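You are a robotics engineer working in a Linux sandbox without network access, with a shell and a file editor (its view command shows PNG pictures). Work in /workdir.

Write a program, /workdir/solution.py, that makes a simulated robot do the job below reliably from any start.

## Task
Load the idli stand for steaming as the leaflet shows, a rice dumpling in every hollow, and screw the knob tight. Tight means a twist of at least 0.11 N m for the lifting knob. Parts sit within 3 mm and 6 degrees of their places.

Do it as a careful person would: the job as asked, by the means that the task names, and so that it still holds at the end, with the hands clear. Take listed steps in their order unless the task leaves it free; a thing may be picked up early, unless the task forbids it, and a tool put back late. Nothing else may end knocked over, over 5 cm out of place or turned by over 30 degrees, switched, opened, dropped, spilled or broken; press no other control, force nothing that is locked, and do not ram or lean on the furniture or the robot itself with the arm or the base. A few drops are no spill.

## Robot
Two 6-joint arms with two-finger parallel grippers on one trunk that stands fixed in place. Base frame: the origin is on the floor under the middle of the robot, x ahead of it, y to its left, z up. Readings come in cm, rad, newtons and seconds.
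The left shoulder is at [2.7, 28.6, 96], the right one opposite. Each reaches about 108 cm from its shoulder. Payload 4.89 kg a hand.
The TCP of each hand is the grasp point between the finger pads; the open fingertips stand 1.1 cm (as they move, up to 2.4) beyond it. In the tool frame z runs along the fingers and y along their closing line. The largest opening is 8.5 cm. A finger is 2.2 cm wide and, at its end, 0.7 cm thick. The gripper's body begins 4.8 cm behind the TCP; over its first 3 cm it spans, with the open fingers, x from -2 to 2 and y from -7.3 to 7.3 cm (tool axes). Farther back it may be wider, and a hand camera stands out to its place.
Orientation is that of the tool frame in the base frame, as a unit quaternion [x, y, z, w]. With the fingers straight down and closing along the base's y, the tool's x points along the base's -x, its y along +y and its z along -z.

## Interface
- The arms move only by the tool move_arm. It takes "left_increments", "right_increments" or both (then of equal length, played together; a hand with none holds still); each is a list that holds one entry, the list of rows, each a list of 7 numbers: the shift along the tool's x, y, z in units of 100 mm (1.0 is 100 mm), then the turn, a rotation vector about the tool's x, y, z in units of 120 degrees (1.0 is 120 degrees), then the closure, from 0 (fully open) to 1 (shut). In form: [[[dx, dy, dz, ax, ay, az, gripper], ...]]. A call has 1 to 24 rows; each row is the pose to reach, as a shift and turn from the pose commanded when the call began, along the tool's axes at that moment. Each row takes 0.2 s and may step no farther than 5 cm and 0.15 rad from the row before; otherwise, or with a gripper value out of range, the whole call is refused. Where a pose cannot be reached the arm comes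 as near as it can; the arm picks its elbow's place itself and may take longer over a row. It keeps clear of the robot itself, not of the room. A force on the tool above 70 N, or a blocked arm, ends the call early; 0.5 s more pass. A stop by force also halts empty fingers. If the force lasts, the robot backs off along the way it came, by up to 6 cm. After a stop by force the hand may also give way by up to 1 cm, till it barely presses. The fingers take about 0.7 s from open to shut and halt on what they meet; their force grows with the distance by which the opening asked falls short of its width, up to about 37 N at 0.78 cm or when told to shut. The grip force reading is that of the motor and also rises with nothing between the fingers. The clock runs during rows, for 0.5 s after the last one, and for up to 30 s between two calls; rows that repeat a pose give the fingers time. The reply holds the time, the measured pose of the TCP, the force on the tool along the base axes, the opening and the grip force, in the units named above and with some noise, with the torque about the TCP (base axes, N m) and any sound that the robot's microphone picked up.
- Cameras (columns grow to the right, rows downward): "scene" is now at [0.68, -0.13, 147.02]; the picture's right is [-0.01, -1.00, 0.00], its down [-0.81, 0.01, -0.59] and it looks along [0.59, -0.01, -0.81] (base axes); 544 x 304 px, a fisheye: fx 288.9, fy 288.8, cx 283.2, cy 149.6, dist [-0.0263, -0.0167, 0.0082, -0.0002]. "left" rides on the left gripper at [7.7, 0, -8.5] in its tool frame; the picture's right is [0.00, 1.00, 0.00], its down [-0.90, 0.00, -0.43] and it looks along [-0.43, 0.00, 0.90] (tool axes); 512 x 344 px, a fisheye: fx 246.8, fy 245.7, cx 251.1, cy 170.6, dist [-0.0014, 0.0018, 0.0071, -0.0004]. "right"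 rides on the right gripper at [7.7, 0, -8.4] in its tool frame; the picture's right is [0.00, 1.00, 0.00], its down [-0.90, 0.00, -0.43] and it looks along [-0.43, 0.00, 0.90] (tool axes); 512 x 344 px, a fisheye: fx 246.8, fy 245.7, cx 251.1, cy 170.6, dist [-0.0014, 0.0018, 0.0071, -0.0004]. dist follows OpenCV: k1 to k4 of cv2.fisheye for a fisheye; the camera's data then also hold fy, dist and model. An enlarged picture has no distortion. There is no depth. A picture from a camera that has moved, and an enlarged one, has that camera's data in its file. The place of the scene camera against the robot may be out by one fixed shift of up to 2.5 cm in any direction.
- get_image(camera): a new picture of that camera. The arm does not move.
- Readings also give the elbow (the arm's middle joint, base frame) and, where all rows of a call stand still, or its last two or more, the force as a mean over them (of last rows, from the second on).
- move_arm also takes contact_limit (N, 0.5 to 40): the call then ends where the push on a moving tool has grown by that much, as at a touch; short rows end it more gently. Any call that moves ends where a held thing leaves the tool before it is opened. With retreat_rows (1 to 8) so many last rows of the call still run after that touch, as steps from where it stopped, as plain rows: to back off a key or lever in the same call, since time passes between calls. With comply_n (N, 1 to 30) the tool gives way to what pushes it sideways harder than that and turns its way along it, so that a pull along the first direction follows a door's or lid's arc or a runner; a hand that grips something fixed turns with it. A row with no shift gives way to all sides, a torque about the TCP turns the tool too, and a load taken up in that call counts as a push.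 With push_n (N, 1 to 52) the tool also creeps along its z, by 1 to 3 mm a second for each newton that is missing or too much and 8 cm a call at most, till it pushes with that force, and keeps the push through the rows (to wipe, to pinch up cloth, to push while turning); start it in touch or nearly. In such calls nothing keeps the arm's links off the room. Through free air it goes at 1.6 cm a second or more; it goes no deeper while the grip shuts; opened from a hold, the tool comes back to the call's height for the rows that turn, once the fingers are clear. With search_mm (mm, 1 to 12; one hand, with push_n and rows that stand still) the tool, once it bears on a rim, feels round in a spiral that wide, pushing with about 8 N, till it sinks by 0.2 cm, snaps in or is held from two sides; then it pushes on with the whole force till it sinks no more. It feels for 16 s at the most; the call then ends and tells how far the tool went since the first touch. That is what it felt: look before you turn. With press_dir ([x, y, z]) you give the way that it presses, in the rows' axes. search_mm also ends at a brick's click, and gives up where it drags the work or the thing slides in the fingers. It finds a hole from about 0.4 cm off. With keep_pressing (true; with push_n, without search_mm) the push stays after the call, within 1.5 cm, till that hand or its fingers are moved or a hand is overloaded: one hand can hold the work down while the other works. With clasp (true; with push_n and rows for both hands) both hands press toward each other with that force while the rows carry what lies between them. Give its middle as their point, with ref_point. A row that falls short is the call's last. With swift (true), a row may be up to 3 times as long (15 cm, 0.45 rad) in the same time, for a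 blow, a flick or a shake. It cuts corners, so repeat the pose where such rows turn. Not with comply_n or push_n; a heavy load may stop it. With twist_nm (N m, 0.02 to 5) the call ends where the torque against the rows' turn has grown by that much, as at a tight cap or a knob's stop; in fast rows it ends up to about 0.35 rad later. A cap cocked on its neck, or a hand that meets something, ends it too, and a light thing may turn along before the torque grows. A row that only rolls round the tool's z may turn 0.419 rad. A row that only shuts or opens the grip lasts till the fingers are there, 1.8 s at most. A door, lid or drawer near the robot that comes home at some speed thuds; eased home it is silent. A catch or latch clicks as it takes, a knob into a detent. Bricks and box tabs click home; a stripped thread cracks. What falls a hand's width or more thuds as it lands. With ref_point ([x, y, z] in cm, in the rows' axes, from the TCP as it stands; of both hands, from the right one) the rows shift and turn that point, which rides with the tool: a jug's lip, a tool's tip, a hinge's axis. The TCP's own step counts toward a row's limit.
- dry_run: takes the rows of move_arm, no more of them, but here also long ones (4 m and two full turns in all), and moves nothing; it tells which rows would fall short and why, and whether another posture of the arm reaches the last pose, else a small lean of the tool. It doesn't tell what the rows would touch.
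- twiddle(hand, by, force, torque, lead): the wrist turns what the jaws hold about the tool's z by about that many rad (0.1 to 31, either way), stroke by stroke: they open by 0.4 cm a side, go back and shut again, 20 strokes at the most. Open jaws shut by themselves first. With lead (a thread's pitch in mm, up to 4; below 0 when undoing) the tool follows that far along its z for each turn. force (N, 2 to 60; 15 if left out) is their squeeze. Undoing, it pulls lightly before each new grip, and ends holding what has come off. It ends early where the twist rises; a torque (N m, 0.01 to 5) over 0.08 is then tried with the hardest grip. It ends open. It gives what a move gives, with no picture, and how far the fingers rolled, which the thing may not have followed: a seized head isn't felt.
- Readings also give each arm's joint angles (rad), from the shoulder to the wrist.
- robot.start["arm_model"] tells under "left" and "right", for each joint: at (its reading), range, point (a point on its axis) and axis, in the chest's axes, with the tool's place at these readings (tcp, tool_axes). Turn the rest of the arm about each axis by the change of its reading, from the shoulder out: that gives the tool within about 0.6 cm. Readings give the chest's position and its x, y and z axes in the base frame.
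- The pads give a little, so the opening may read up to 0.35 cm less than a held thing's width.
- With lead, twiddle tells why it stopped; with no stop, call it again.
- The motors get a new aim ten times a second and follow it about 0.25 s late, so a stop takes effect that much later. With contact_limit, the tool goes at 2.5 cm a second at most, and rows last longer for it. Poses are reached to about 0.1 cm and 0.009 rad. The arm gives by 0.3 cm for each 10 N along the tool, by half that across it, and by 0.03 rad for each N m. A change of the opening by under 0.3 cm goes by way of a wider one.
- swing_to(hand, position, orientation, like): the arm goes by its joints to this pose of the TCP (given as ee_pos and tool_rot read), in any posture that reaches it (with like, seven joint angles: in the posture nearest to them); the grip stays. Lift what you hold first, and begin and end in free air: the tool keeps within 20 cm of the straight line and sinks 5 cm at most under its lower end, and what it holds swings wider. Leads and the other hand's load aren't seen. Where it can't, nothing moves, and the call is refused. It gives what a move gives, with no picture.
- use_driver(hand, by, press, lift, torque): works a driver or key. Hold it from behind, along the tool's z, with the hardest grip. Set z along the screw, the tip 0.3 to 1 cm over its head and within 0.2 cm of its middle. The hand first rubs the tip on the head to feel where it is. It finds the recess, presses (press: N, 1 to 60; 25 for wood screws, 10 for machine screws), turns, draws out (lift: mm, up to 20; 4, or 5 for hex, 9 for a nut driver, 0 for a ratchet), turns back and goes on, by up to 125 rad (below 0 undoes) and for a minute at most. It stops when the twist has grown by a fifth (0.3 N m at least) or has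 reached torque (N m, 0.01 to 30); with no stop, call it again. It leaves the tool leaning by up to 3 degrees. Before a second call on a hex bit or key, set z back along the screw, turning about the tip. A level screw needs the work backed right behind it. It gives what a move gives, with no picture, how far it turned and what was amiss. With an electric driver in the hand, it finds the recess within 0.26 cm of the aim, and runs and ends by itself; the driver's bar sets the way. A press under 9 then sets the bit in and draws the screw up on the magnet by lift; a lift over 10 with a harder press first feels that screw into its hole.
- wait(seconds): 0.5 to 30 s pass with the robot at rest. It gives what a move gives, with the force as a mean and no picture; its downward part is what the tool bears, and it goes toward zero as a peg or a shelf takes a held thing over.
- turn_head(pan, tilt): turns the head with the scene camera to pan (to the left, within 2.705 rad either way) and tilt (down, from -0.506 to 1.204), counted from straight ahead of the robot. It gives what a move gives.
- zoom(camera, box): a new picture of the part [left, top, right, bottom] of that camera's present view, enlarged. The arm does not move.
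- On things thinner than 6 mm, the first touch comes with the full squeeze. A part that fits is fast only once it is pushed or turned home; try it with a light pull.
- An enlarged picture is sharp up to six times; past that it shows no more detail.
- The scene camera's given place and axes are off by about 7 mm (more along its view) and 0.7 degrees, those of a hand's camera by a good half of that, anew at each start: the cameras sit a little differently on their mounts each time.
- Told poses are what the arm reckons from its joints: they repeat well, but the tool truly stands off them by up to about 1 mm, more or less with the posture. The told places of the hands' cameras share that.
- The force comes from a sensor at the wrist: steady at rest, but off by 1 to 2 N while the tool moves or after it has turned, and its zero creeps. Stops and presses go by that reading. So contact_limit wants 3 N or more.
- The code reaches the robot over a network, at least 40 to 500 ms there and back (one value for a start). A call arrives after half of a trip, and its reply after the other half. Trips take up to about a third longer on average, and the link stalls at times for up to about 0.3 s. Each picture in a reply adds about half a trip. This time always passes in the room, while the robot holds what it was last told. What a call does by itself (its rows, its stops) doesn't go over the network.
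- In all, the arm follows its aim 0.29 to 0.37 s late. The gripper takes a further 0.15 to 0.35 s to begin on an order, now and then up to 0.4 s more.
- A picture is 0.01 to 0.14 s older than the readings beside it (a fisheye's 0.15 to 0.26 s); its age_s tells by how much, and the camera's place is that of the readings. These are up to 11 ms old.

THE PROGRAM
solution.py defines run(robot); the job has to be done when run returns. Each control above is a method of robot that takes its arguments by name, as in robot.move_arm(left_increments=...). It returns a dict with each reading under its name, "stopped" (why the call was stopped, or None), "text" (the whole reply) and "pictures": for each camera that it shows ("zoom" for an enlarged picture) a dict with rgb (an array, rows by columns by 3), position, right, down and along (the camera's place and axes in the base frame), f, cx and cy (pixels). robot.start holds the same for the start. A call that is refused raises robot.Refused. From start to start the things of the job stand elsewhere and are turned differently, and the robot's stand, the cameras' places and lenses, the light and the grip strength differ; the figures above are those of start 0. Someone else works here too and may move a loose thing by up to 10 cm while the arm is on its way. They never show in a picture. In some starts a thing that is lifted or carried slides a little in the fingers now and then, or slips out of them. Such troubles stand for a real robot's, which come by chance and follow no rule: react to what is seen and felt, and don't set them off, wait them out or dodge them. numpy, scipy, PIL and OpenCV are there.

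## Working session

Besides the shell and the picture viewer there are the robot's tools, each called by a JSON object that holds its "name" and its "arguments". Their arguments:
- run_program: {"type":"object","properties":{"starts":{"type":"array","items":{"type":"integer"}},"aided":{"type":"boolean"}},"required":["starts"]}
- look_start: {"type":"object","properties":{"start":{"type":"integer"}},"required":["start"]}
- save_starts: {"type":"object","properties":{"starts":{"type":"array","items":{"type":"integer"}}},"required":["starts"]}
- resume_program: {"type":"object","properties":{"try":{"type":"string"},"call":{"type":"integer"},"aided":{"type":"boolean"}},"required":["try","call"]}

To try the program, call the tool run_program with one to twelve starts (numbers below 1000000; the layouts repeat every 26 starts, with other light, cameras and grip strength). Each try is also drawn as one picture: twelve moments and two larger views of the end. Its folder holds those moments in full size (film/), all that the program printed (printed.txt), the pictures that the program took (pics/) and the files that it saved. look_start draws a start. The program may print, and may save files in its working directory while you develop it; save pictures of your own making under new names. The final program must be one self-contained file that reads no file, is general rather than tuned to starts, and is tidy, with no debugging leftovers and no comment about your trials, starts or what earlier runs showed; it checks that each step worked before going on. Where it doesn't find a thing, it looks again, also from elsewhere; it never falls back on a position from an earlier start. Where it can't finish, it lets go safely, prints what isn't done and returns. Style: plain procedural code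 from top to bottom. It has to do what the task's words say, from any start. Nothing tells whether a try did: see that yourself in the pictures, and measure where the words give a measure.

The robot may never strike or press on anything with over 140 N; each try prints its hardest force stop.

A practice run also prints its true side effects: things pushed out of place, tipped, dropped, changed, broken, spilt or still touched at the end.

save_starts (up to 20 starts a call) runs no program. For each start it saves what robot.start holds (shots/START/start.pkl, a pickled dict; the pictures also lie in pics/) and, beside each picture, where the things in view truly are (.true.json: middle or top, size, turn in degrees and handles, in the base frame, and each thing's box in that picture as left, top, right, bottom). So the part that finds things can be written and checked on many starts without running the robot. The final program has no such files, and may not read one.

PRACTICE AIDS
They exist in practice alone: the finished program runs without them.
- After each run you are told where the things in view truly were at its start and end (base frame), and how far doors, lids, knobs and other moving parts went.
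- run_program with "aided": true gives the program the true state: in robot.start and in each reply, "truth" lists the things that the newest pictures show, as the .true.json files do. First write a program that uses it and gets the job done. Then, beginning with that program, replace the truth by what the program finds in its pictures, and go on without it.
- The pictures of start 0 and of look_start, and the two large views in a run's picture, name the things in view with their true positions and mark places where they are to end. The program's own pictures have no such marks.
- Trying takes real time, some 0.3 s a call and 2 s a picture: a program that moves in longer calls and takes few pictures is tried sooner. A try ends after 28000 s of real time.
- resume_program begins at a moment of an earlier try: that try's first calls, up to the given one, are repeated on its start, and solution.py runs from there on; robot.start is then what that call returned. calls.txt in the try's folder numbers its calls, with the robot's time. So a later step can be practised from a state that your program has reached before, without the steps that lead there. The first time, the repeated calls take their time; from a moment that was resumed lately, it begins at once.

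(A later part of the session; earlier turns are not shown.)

View /tmp/show.png

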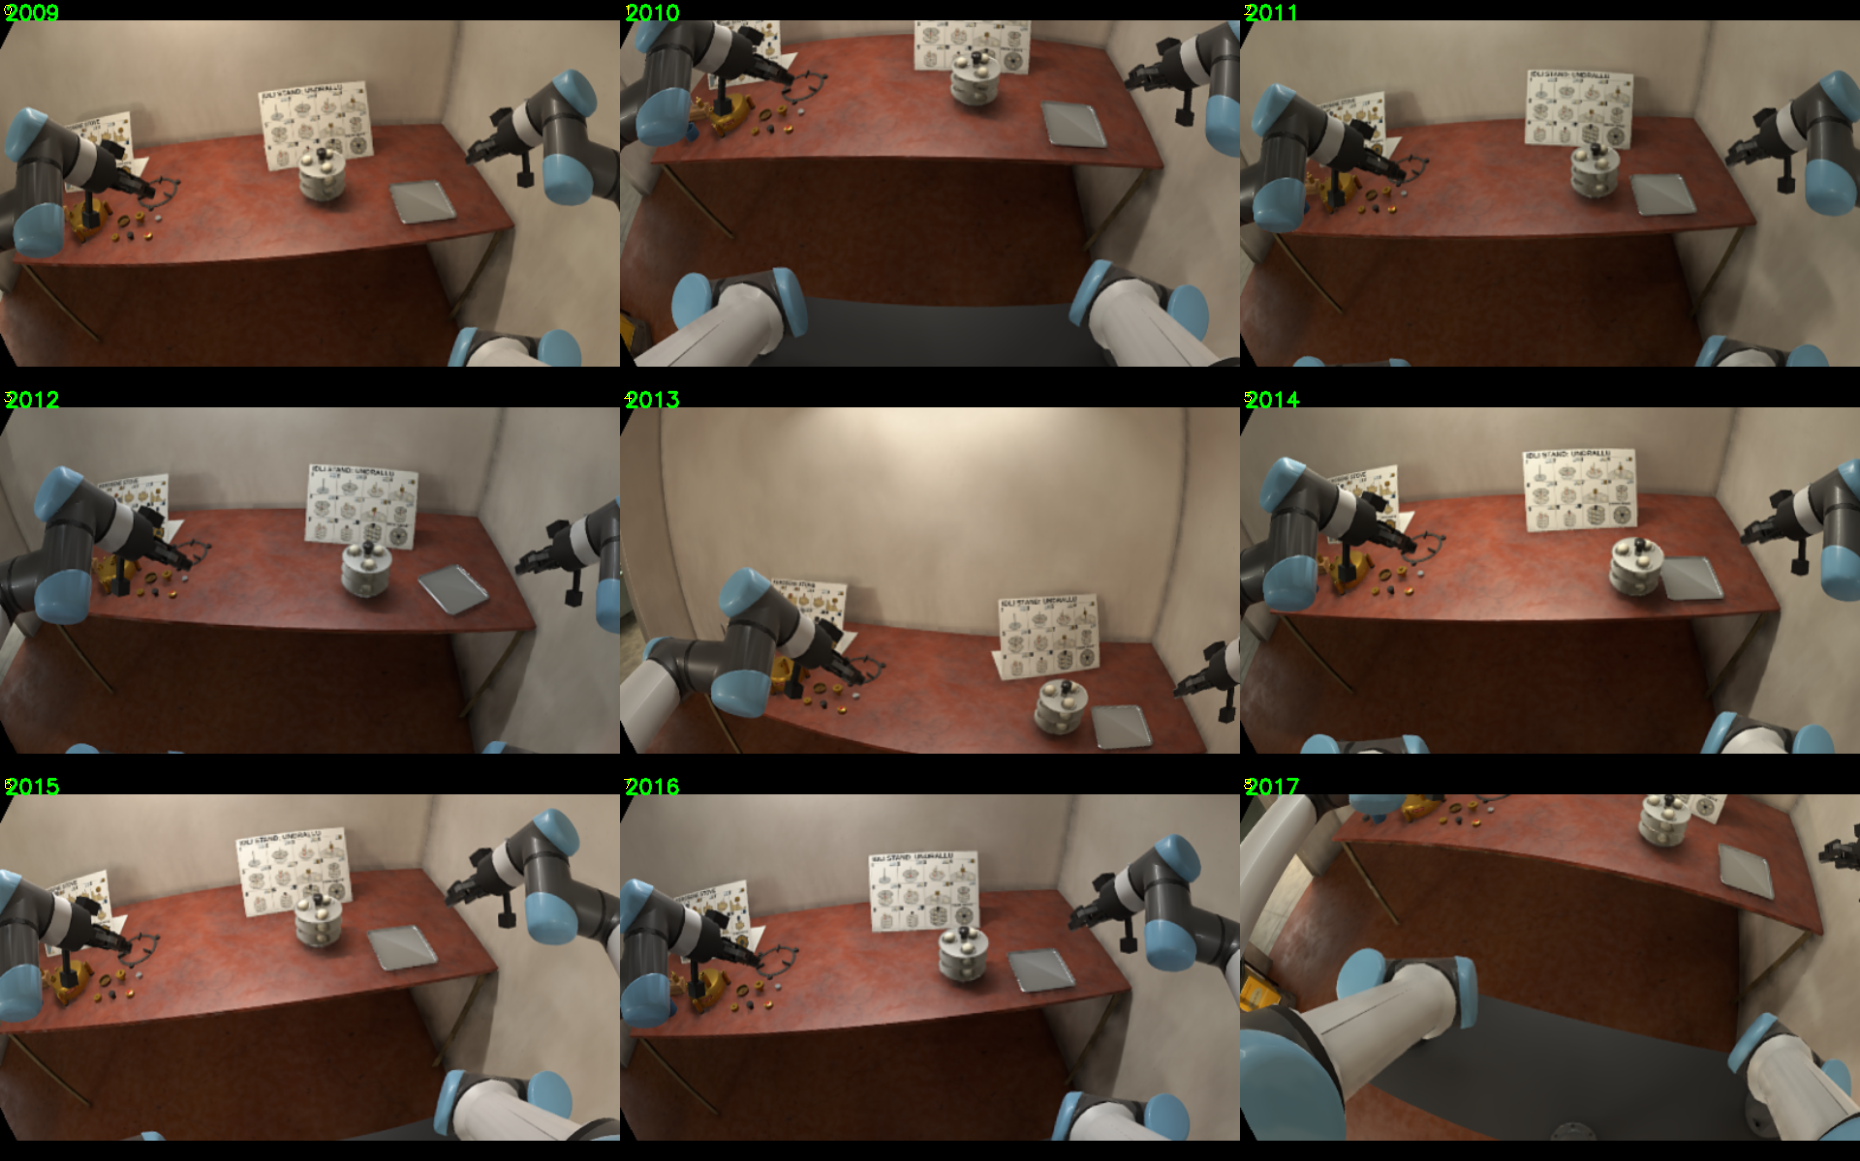

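```bash
cd /workdir && head -c 5000 runs/038_start2001/calls.txt; echo; cat runs/039_start2012/printed.txt; cat dev_trace.py; cat dev_right.py; cat dev_slip.py; cat build.py
```

```text
1 2.9 s move_arm
2 5.6 s move_arm
3 5.7 s zoom
4 5.9 s zoom
5 6.0 s zoom
6 6.2 s zoom
7 6.4 s zoom
8 11.0 s move_arm
9 11.1 s get_image
10 15.0 s move_arm
11 15.1 s get_image
12 18.9 s move_arm
13 19.0 s get_image
14 23.3 s move_arm
15 23.4 s get_image
16 27.6 s move_arm
17 27.8 s get_image
18 31.0 s move_arm
19 31.1 s get_image
20 33.9 s move_arm
21 34.0 s get_image
22 37.0 s move_arm
23 37.1 s get_image
24 39.9 s move_arm
25 40.0 s get_image
26 43.1 s move_arm
27 46.6 s move_arm
28 46.8 s get_image
29 49.5 s move_arm
30 49.6 s get_image
31 52.2 s move_arm
32 52.4 s get_image
33 55.1 s move_arm
34 55.2 s get_image
35 61.3 s move_arm
36 61.4 s get_image
37 65.3 s move_arm
38 65.4 s get_image
39 69.3 s move_arm
40 69.4 s get_image
41 73.7 s move_arm
42 73.8 s get_image
43 76.2 s move_arm
44 79.3 s move_arm
45 79.4 s get_image
46 81.2 s move_arm
47 83.9 s move_arm
48 85.8 s move_arm
49 87.3 s move_arm
50 90.5 s move_arm
51 90.7 s get_image
52 92.0 s move_arm
53 98.8 s move_arm
54 100.5 s move_arm
55 102.6 s move_arm
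56 102.7 s get_image
57 107.3 s move_arm
58 109.2 s move_arm
59 113.9 s move_arm
60 114.0 s get_image
61 115.6 s move_arm
62 118.3 s move_arm
63 120.6 s move_arm
64 122.1 s move_arm
65 125.2 s move_arm
66 125.3 s get_image
67 126.7 s move_arm
68 133.4 s move_arm
69 134.9 s move_arm
70 136.8 s move_arm
71 136.9 s get_image
72 138.5 s move_arm
73 141.2 s move_arm
74 141.3 s get_image
75 143.1 s move_arm
76 145.7 s move_arm
77 148.2 s move_arm
78 149.7 s move_arm
79 154.0 s move_arm
80 154.1 s get_image
81 155.5 s move_arm
82 162.2 s move_arm
83 163.9 s move_arm
84 165.8 s move_arm
85 166.0 s get_image
86 167.6 s move_arm
87 171.5 s move_arm
88 171.6 s get_image
89 173.4 s move_arm
90 176.1 s move_arm
91 178.6 s move_arm
92 180.1 s move_arm
93 183.2 s move_arm
94 183.3 s get_image
95 184.7 s move_arm
96 191.4 s move_arm
97 193.1 s move_arm
98 195.0 s move_arm
99 195.2 s get_image
100 197.0 s move_arm
101 200.5 s move_arm
102 200.7 s get_image
103 202.5 s move_arm
104 205.2 s move_arm
105 207.1 s move_arm
106 208.7 s move_arm
107 213.2 s move_arm
108 213.3 s get_image
109 214.7 s move_arm
110 220.3 s move_arm
111 222.0 s move_arm
112 223.9 s move_arm
113 224.0 s get_image
114 228.7 s move_arm
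115 230.1 s move_arm
116 234.6 s move_arm
117 234.7 s get_image
118 236.2 s move_arm
119 237.9 s move_arm
120 238.0 s get_image
121 239.9 s move_arm
122 242.6 s move_arm
123 244.2 s move_arm
124 245.8 s move_arm
125 248.9 s move_arm
126 249.0 s get_image
127 250.4 s move_arm
128 255.3 s move_arm
129 257.0 s move_arm
130 258.7 s move_arm
131 258.8 s get_image
132 263.5 s move_arm
133 265.1 s move_arm
134 269.1 s move_arm
135 269.2 s get_image
136 270.8 s move_arm
137 273.6 s move_arm
138 275.9 s move_arm
139 277.4 s move_arm
140 280.5 s move_arm
141 280.6 s get_image
142 282.0 s move_arm
143 286.8 s move_arm
144 288.5 s move_arm
145 290.2 s move_arm
146 290.4 s get_image
147 292.3 s move_arm
148 293.6 s move_arm
149 296.7 s move_arm
150 296.8 s get_image
151 298.6 s move_arm
152 301.3 s move_arm
153 303.6 s move_arm
154 305.1 s move_arm
155 308.2 s move_arm
156 308.3 s get_image
157 309.7 s move_arm
158 314.5 s move_arm
159 316.2 s move_arm
160 317.9 s move_arm
161 318.0 s get_image
162 319.9 s move_arm
163 325.2 s move_arm
164 326.7 s move_arm
165 329.4 s move_arm
166 331.3 s move_arm
167 332.8 s move_arm
168 335.0 s move_arm
169 336.7 s move_arm
170 336.8 s get_image
171 338.7 s move_arm
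172 343.4 s move_arm
173 343.6 s get_image
174 345.3 s move_arm
175 348.0 s move_arm
176 349.9 s move_arm
177 351.4 s move_arm
178 354.9 s move_arm
179 355.1 s get_image
180 356.5 s move_arm
181 361.3 s move_arm
182 363.0 s move_arm
183 364.7 s move_arm
184 364.8 s get_image
185 366.7 s move_arm
186 370.8 s move_arm
187 370.9 s get_image
188 373.1 s move_arm
189 375.8 s move_arm
190 377.7 s move_arm
191 379.1 s move_arm
192 383.5 s move_arm
193 383.6 s get_image
194 384.9 s move_arm
195 388.7 s move_arm
196 390.4 s move_arm
197 392.1 s move_arm
198 392.2 s get_image
199 396.9 s move_arm
200 398.2 s move_arm
201 402.1 s move_arm
202 402.3 s get_image
203 404.1 s move_arm
204 406.8 s move_arm
205 408.7 s move_arm
206 410.2 s move_arm
207 411.9 s move_arm
208 413.8 s move_arm
209 417.3 s move_arm
210 421.2 s move_arm
211 421.3 s get_image
212 424.4 s move_arm
213 424.5 s get_image
214 428.1 s move_arm
215 428.2 s get_image
216 431.0 s move_arm
217 431.1 s get_image
218 434.0 s move_arm
219 434.1 s get_image
220 436.9 s move_arm
221 437.1 s get_image
222 440.2 s move_arm
223 443.7 s move_arm
224 443.8 s get_image
225 446.6 s move_arm
226 446.7 s get_image
227 449.3 s move_arm
228 449.4 s get_image
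229 452.2 s move_arm
230 452.3 s get_image
231 455.1 s move_arm
232 458.3 s move_arm
233 458.4 s get_image
234 460.2 s move_arm
235 462.9 s move_arm
236 464.8 s move_arm
237 466.3 s move_arm
238 469.9 s move_arm
239 470.0 s get_image
240 471.4 s move_arm
241 474.5 s move_arm
242 476.2 s move_arm
243 477.7 s move_arm
244 477.8 s get_image
2
Looking again, as the spacer slipped out of the fingers.
Looking again, as the fingers did not get hold of the spacer.
Looking again, as the fingers did not get hold of the spacer.
Looking again, as the fingers did not get hold of the spacer.
Looking again, as the fingers did not get hold of the spacer.
Looking again, as the fingers did not get hold of the spacer.
The stand is loaded, and the knob took a twist of 0.14 N m.
import pickle,sys,builtins,traceback
TR=open('trace.txt','w')
def print(*a):
    builtins.print(*a,file=TR);TR.flush()
    if a and str(a[0]).startswith(('Not','Looking','The hands')): builtins.print(*a)
LOG=[];TRUTH=[[]]
def _fmt(v):
    if isinstance(v,np.ndarray):
        if v.size>9: return ''
        if v.shape==(5,): return '[%.1f %.1f %.2f h%.0f l%.0f]'%(*v[:3],*(v[3:]/DEG))
        if v.shape==(3,3): return '(yaw %.1f tilt %.1f)'%(yaw_of(v)/DEG,np.arccos(min(v[2,2],1))/DEG)
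        return str(np.round(v,2))
    if isinstance(v,(float,np.floating)): return '%.2f'%v
    if isinstance(v,dict) and 'told' in v: return ''
    if isinstance(v,dict): return _fmt(v['base']) if 'base' in v else ''
    if isinstance(v,(tuple,list)): return ' '.join(filter(None,map(_fmt,v)))[:160]
    if callable(v): return ''
    return str(v).replace('the force on the tool changed by as much as was asked; the commanded pose now l','contact|').split('|')[0][:130]
JOB=[None]
def _trace(name,only=None):
    if name not in globals(): return
    f=globals()[name]
    def g(*a,**k):
        if isinstance(a[0],dict) and 'robot' in a[0]: JOB[0]=a[0]
        r=f(*a,**k)
        if only is None or only(r): print('%6.1f #%d'%(JOB[0]['now']['time'],ROBOT[0].n),name,*(['q%.2f'%QUAL[0]] if name in('measure','check_stand','count_if_on_rod') else []),_fmt([x for x in a if not isinstance(x,list)]),'->',_fmt(r))
        return r
    globals()[name]=g
for n in 'take_stock measure check_stand take_hold lower choose fit_mount count_if_on_rod hollow_scores find_round set_down turn_plate shift_stand twist_after resting_pose examine stand_up find_leaning lay_flat'.split(): _trace(n)
_pr=plan_righting
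def plan_righting(*a):
    r=_pr(*a);print('   plan_righting',_fmt(r));return r
_pl=plan_lifting
def plan_lifting(*a):
    r=_pl(*a);print('   plan_lifting',_fmt(r));return r
for n in ('send',): _trace(n,lambda r:r)
_fit=fit
def fit(*a,**k):
    r=_fit(*a,**k);QUAL[0]=r[2];return r
QUAL=[0]
ROBOT=[None]
class Spy:
    def __init__(s,r): s.r=r;s.n=0;s.start=r.start;s.Refused=r.Refused
    def __getattr__(s,name):
        f=getattr(s.r,name)
        def g(**k):
            r=f(**k);s.n+=1
            if name=='twiddle': print('   twiddle',r['stopped'],r.get('fingers rolled'),r[k['hand']+'_ee_pos'],r[k['hand']+'_ft_torque'],r[k['hand']+'_wrist_force'])
            if r.get('sound') or 'sound' in r['text']: print('   SOUND',[l for l in r['text'].split('\n') if 'sound' in l])
            if name in('get_image','zoom'):
                j=JOB[0];p={a:b for a,b in list(r['pictures'].values())[0].items() if a!='rgb'}
                fr=sys._getframe(2);fr=fr.f_back if fr.f_code.co_name=='view' else fr;T=r.get('truth') or []
                LOG.append(dict(tag=fr.f_code.co_name,n=s.n,cam=k['camera'],pic=p,truth=T,
                    now={a:b for a,b in j['now'].items() if a not in('pictures','text','truth','arm_model')},
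                    job=pickle.loads(pickle.dumps({a:b for a,b in j.items() if a not in('robot','now')}))))
                if j['held'] and name=='get_image' and k['camera']==j['hand']:
                    h=k['camera'];P=np.array(j['now'][h+'_ee_pos']);A=tool_axes(j,h);kd=j['held']
                    c=[t for t in T if kd in t['name']]
                    if c:
                        t=min(c,key=lambda t:np.linalg.norm(np.array(t['centre'])-P))
                        nom=P+A@GRIP[kd][0]+[0,0,dict(plate=1.4,spacer=.95,knob=1.75,dumpling=1.68,foot=7.55)[kd]-GRIP[kd][1]]
                        d=np.array(t['centre'])-nom;hd=pose_of(j,h)[3]
                        print('      held %s: ahead %.2f side %.2f up %.2f tilt %d yaw %d w %.2f'%(kd,d@bearing(hd),d@bearing(hd+np.pi/2),d[2],t['tilt'],t['yaw']-hd/DEG,j['now'][h+'_grip_width']))
                st=[t for t in T if t['name']=='stand foot']
                if st and j['plates'] and name=='get_image':
                    c=np.array(st[0]['centre']);on=[t for t in T if gap(t['centre'],c)<8 and t['centre'][2]>top_plate(j)[2] and t is not st[0]]
                    if on and not j['held']: print('      true:',c[:2],*['| %s r%.1f z%.1f y%d t%d'%(t['name'].split()[1][:2],gap(t['centre'],c),t['centre'][2],t['yaw']-90 if 'plate' in t['name'] else np.degrees(np.arctan2(*(np.array(t['centre'])-c)[1::-1])),t['tilt']) for t in on])
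            return r
        return g
_run=run
def run(robot):
    ROBOT[0]=Spy(robot)
    _ls=load_stand
    def ls(job):
        JOB[0]=job
        return _ls(job)
    globals()['load_stand']=ls
    try: _run(ROBOT[0])
    except Exception: builtins.print(traceback.format_exc()[-600:]);print(traceback.format_exc())
    finally:
        pickle.dump(LOG,open('log.pkl','wb'))
def _truth(kind,near):
    c=[t for t in LOG[-1]['truth'] if kind in t['name']]
    t=min(c,key=lambda t:gap(t['centre'],near)) if c else None
    return t and (t['centre'],t['tilt'],t['yaw'])
_ex=examine
FLIP=[1]
def examine(job,thing):
    r=_ex(job,thing);print('   TRUE',_truth(thing['kind'],thing['base']),'est',_fmt(thing['base']),_fmt(r))
    return r if r is None else r*FLIP[0]
def load_stand(job):
    JOB[0]=job
    rng=np.random.default_rng(int(abs(job['now']['left_ee_pos'][0])*100))
    get_bearings(job);calibrate(job,'left')
    for kind,mode in (('knob','drop'),('spacer','drop'),('knob','flip'),('spacer','drop')):
      try:
        print('ROUND',kind,mode)
        if mode=='flip':
            FLIP[0]=-1
            for t in job['things']:
                if t['kind']==kind: stand_up(job,t)
            FLIP[0]=1
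        else:
            fetch(job,kind,job['stand']+[0,0,10]);hand=job['hand']
            spots=on_support(job,table_grid(0,1.5).reshape(-1,3))
            spots=spots[(spots[:,0]>66)&(spots[:,0]<94)&(spots[:,1]>job['wall']+8)&(spots[:,1]<(0 if hand=='right' else 30))&(spots[:,1]>(-99 if hand=='right' else -10))]
            spots=spots[distances(job,spots+[0,0,1],obstacles(job))>4]
            p=pose_of(job,hand)
            for _ in range(200):
                spot=spots[rng.integers(len(spots))]
                goal=np.array([*spot[:2],spot[2]+rng.uniform(6,9),straight_heading(hand,spot)+rng.uniform(-1.6,1.6),p[4]-rng.uniform(45,60)*DEG])
                if posture(hand,goal[None])[0][0]>1 and clearance(job,hand,goal[None],hand_balls(6),obstacles(job))[0]>1.5: break
            travel(job,hand,goal);set_fingers(job,hand,6);job['held']=None;free_hand(job)
        take_stock(job,close_pictures(job))
        for t in job['things']:
            if t['kind']==kind: stand_up(job,t)
      except (RuntimeError,job['robot'].Refused) as e:
        print('ERR',e);FLIP[0]=1;free_hand(job)
        if job['held']: set_down(job)
        take_stock(job,close_pictures(job))
    return None
CHANCE={'plate':0.35,'spacer':0.35,'knob':0.5,'dumpling':0.1,'foot':0}
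SL={'at':None,'rng':None,'count':{}}
_th=take_hold
def take_hold(job,hand,kind,pose):
    SL['at']=None
    _th(job,hand,kind,pose)
    if SL['rng'] is None: SL['rng']=np.random.default_rng(int(abs(job['stand'][0])*1000))
    key=(kind,used(job,kind) if kind!='foot' else 0)
    if sys._getframe(1).f_code.co_name=='fetch' and SL['rng'].uniform()<CHANCE[kind] and SL['count'].get(key,0)<2:
        SL['at']=job['now']['time']+SL['rng'].uniform(1.5,5.5);SL['count'][key]=SL['count'].get(key,0)+1
_sd=send
def send(job,hand,rows,**o):
    if SL['at'] is None or not job['held'] or hand!=job['hand'] or o: return _sd(job,hand,rows,**o)
    k=max(int((SL['at']-job['now']['time'])/0.2),0)
    if k>=len(rows): return _sd(job,hand,rows,**o)
    SL['at']=None;c=job['closure'][hand];op=1-(GRIP[job['held']][2]+1.0)/8.5
    rows=list(rows)[:k+4];rows+=[rows[-1]]*2
    job['now']=job['robot'].move_arm(**{hand+'_increments':[[[float(v) for v in r]+[float(c if i<k else op)] for i,r in enumerate(rows)]]})
    print('FORCED SLIP',job['held'],_fmt(pose_of(job,hand)),'stand',_fmt(job['stand']));SL['show']=job['held']
    return _sd(job,hand,[[0]*6]*4) or 'slip'
_ts=take_stock
def take_stock(job,pics):
    _ts(job,pics)
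    T={}
    for e in LOG[-8:]:
        for t in e['truth']: T[(t['name'],tuple(t['centre']))]=t
    T=[t for t in T.values() if t['name']!='stand foot' and 'tray' not in t['name']]
    st=job['stand'];odd=[]
    for t in T:
        kd=[k for k in COUNT if k in t['name']]
        if not kd: continue
        kd=kd[0];z=t['centre'][2]-on_support(job,np.array(t['centre'],float))[2]-dict(plate=1.4,spacer=.95,knob=1.75,dumpling=1.68)[kd]
        if gap(t['centre'],st)<(5.5 if kd=='dumpling' else 0.8) and z>1: continue
        known=any(o['kind']==kd and gap(o['base'],t['centre'])<1.2 for o in job['things'])
        if abs(z)>0.3 or (t['tilt']>2 and kd!='dumpling') or not known: odd.append('%s %s tilt %d%s'%(kd,t['centre'],t['tilt'],'' if known else ' UNSEEN'))
    if odd: print('   ODD',odd)
import sys,glob
parts=[open(f).read().strip('\n') for f in sorted(glob.glob('src/*.py'))]
parts+=[open(f).read().strip('\n') for f in sys.argv[1:]]
open('solution.py','w').write('\n\n\n'.join(parts)+'\n')
open('core.py','w').write('\n\n\n'.join(parts[:len(parts)-len(sys.argv[1:])])+'\n')
```

```bash
cd /workdir && cat t_pics.py; python3 t_pics.py runs/039_start2012 | tr '\n' ' ' | head -c 6000; echo; cat t_right.py
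```

```text
import glob,json,os,sys
r=sys.argv[1]
F=sorted(glob.glob('runs/%s/pics/*.json'%r))
C=[l.split() for l in open('runs/%s/calls.txt'%r)]
P=[c for c in C if c[3] in('get_image','zoom')]
F=[f for f in F if not os.path.basename(f).startswith('000')]
if len(sys.argv)==2:
    print(' '.join('%s:%s(%d,%d,%d)'%(c[0],os.path.basename(f).split('_')[1][0],*json.load(open(f))['position']) for f,c in zip(F,P)))
else:
    from mont import mont
    D={c[0]:f[:-4]+'png' for f,c in zip(F,P)}
    mont([D[a] for a in sys.argv[2:]],'/tmp/show.png',3,512,labels=sys.argv[2:])

from t_lie import *
import core
for d,kind,es,th,t in data(sorted(glob.glob('runs/024_*'))):
    pics=[pic_of(e) for e in es];job=es[0]['job'];t0=time.time()
    f=find_small(pics,kind,on_support(job,around(th['base']+[.8,-.8,0],2.5,.25)),1)
    if not f: print(d,kind,'not found');continue
    q,base,axis=resting_pose(pics,kind,on_support(job,around(f[0],1.6,.15)))
    print(d[-1],kind,t['tilt'],'blob err %.2f q %.2f err %.2f tilt %.0f yaw %.0f  %.1fs'%(gap(f[0],t['centre']),q,gap(base,t['centre']),np.degrees(np.arccos(axis[2])),np.degrees(np.arctan2(axis[1],axis[0])),time.time()-t0),base[:2].round(0),end=' ')
    if axis[2]<.9:
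        th['base']=base;t0=time.time()
        sc,h,a,b=max((plan_righting(job,h,th,axis) for h in SIDE),key=lambda p:p[0])
        up=axes_of(b)@axes_of(a).T@axis
        print('%.2f %s'%(sc,h),'pick h%.0f l%.0f'%tuple(a[3:]/DEG),'put',b[:2].round(0),'h%.0f l%.0f'%tuple(b[3:]/DEG),'up %.2f %.1fs'%(up[2],time.time()-t0),end='')
    print()Traceback (most recent call last):
  File "/workdir/t_pics.py", line 4, in <module>
    C=[l.split() for l in open('runs/%s/calls.txt'%r)]
                          ~~~~^^^^^^^^^^^^^^^^^^^^^^^
FileNotFoundError: [Errno 2] No such file or directory: 'runs/runs/039_start2012/calls.txt'
```

```bash
cd /workdir && python3 t_pics.py 039_start2012 | head -c 6000
```

```text
3:z(35,34,116) 4:z(35,34,116) 5:z(36,-39,116) 6:z(36,-39,116) 7:z(36,-39,116) 9:r(74,6,99) 11:r(60,-15,96) 13:r(83,-27,99) 15:r(62,-14,109) 17:r(58,-23,107) 19:r(84,-21,107) 21:r(85,-46,107) 23:r(59,-45,107) 26:l(59,9,106) 28:l(83,9,107) 30:l(84,29,107) 32:l(58,29,107) 34:l(85,8,99) 36:l(60,1,96) 38:l(66,-20,99) 40:l(62,0,109) 43:l(68,19,91) 49:l(72,-9,96) 54:l(72,-9,96) 58:r(84,-14,92) 64:r(75,0,98) 69:r(75,0,98) 72:r(62,-6,93) 78:r(84,-22,98) 83:r(84,-22,98) 86:r(59,-12,92) 92:r(69,-13,98) 97:r(69,-13,98) 100:r(70,-22,91) 106:r(73,-11,97) 113:r(73,-11,97) 117:l(89,26,91) 123:l(73,-3,96) 128:l(73,-3,96) 132:r(58,-21,93) 138:r(75,0,98) 143:r(75,0,98) 146:r(87,-33,94) 152:r(78,-7,99) 157:r(78,-6,99) 160:r(74,-38,93) 166:r(69,-13,98) 171:r(69,-13,98) 174:r(82,-27,91) 182:r(67,-13,107) 184:r(75,-23,107) 186:r(58,-23,107) 188:r(84,-21,107) 190:r(85,-46,106) 192:r(59,-45,107) 195:l(59,9,106) 197:l(83,9,107) 199:l(84,29,107) 201:l(58,29,106) 204:r(83,-22,94) 205:z(83,-22,94) 207:r(82,-35,96) 208:z(82,-35,96) 210:r(80,-48,94) 211:z(80,-48,94) 220:r(67,-13,107) 222:r(75,-23,107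) 224:r(58,-23,107) 226:r(84,-21,107) 228:r(85,-46,106) 230:r(59,-45,106) 233:l(59,9,106) 235:l(83,9,106) 237:l(84,29,106) 239:l(58,29,106) 242:r(83,-22,94) 243:z(83,-22,94) 245:r(82,-35,96) 246:z(82,-35,96) 248:r(80,-48,94) 249:z(80,-48,94) 259:r(67,-13,107) 261:r(75,-23,107) 263:r(58,-23,107) 265:r(84,-21,107) 267:r(84,-46,107) 269:r(59,-45,106) 272:l(59,9,106) 274:l(83,10,106) 276:l(84,29,106) 278:l(58,29,106) 281:r(85,-23,94) 282:z(85,-23,94) 284:r(84,-36,96) 285:z(84,-36,96) 287:r(83,-48,94) 288:z(83,-48,94) 298:r(67,-13,107) 300:r(75,-23,107) 302:r(58,-23,107) 304:r(84,-21,106) 306:r(85,-46,106) 308:r(59,-45,107) 311:l(59,9,106) 313:l(83,9,106) 315:l(84,29,106) 317:l(58,29,106) 320:r(85,-23,94) 321:z(85,-23,94) 323:r(84,-36,95) 324:z(84,-36,95) 326:r(83,-48,94) 327:z(83,-48,94) 336:r(67,-13,107) 338:r(75,-23,107) 340:r(58,-23,107) 342:r(84,-21,106) 344:r(84,-46,106) 346:r(59,-45,107) 349:l(59,9,106) 351:l(84,9,106) 353:l(84,29,106) 355:l(58,29,106) 358:r(85,-23,94) 359:z(85,-23,94) 361:r(84,-36,96) 362:z(84,-36,96) 364:r(83,-48,94) 365:z(83,-48,94) 374:r(67,-13,107) 376:r(75,-23,107) 378:r(58,-23,107) 380:r(84,-21,107) 382:r(85,-46,106) 384:r(59,-45,107) 387:l(59,9,106) 389:l(83,9,106) 391:l(84,29,106) 393:l(58,29,106) 396:r(85,-23,94) 397:z(85,-23,94) 399:r(84,-36,96) 400:z(84,-36,96) 402:r(83,-48,94) 403:z(83,-48,94) 415:r(56,-14,94) 416:z(56,-14,94) 418:r(57,-27,96) 419:z(57,-27,96) 421:r(57,-39,93) 422:z(57,-39,93) 434:r(63,-42,93) 435:z(63,-42,93) 437:r(53,-51,96) 438:z(53,-51,96) 440:r(42,-55,94) 441:z(42,-55,94) 444:r(56,-52,92) 450:r(73,-11,97) 457:r(73,-11,97) 461:l(66,37,91) 467:l(72,-4,96) 474:l(72,-4,98) 483:l(72,-6,98) 487:r(96,-36,90) 493:r(76,-13,95) 498:r(76,-12,100) 501:r(71,-50,92) 507:r(76,-13,98) 512:r(76,-13,103) 515:r(70,-47,92) 521:r(69,-13,98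) 526:r(69,-13,102) 529:r(87,-40,94) 535:r(74,-11,100) 540:r(74,-11,105) 543:r(76,-10,105)
```

```bash
cd /workdir && python3 t_pics.py 039_start2012 207 208 211 245 246 249 284 285 288 399 400 403
```

```text
(no output)
```

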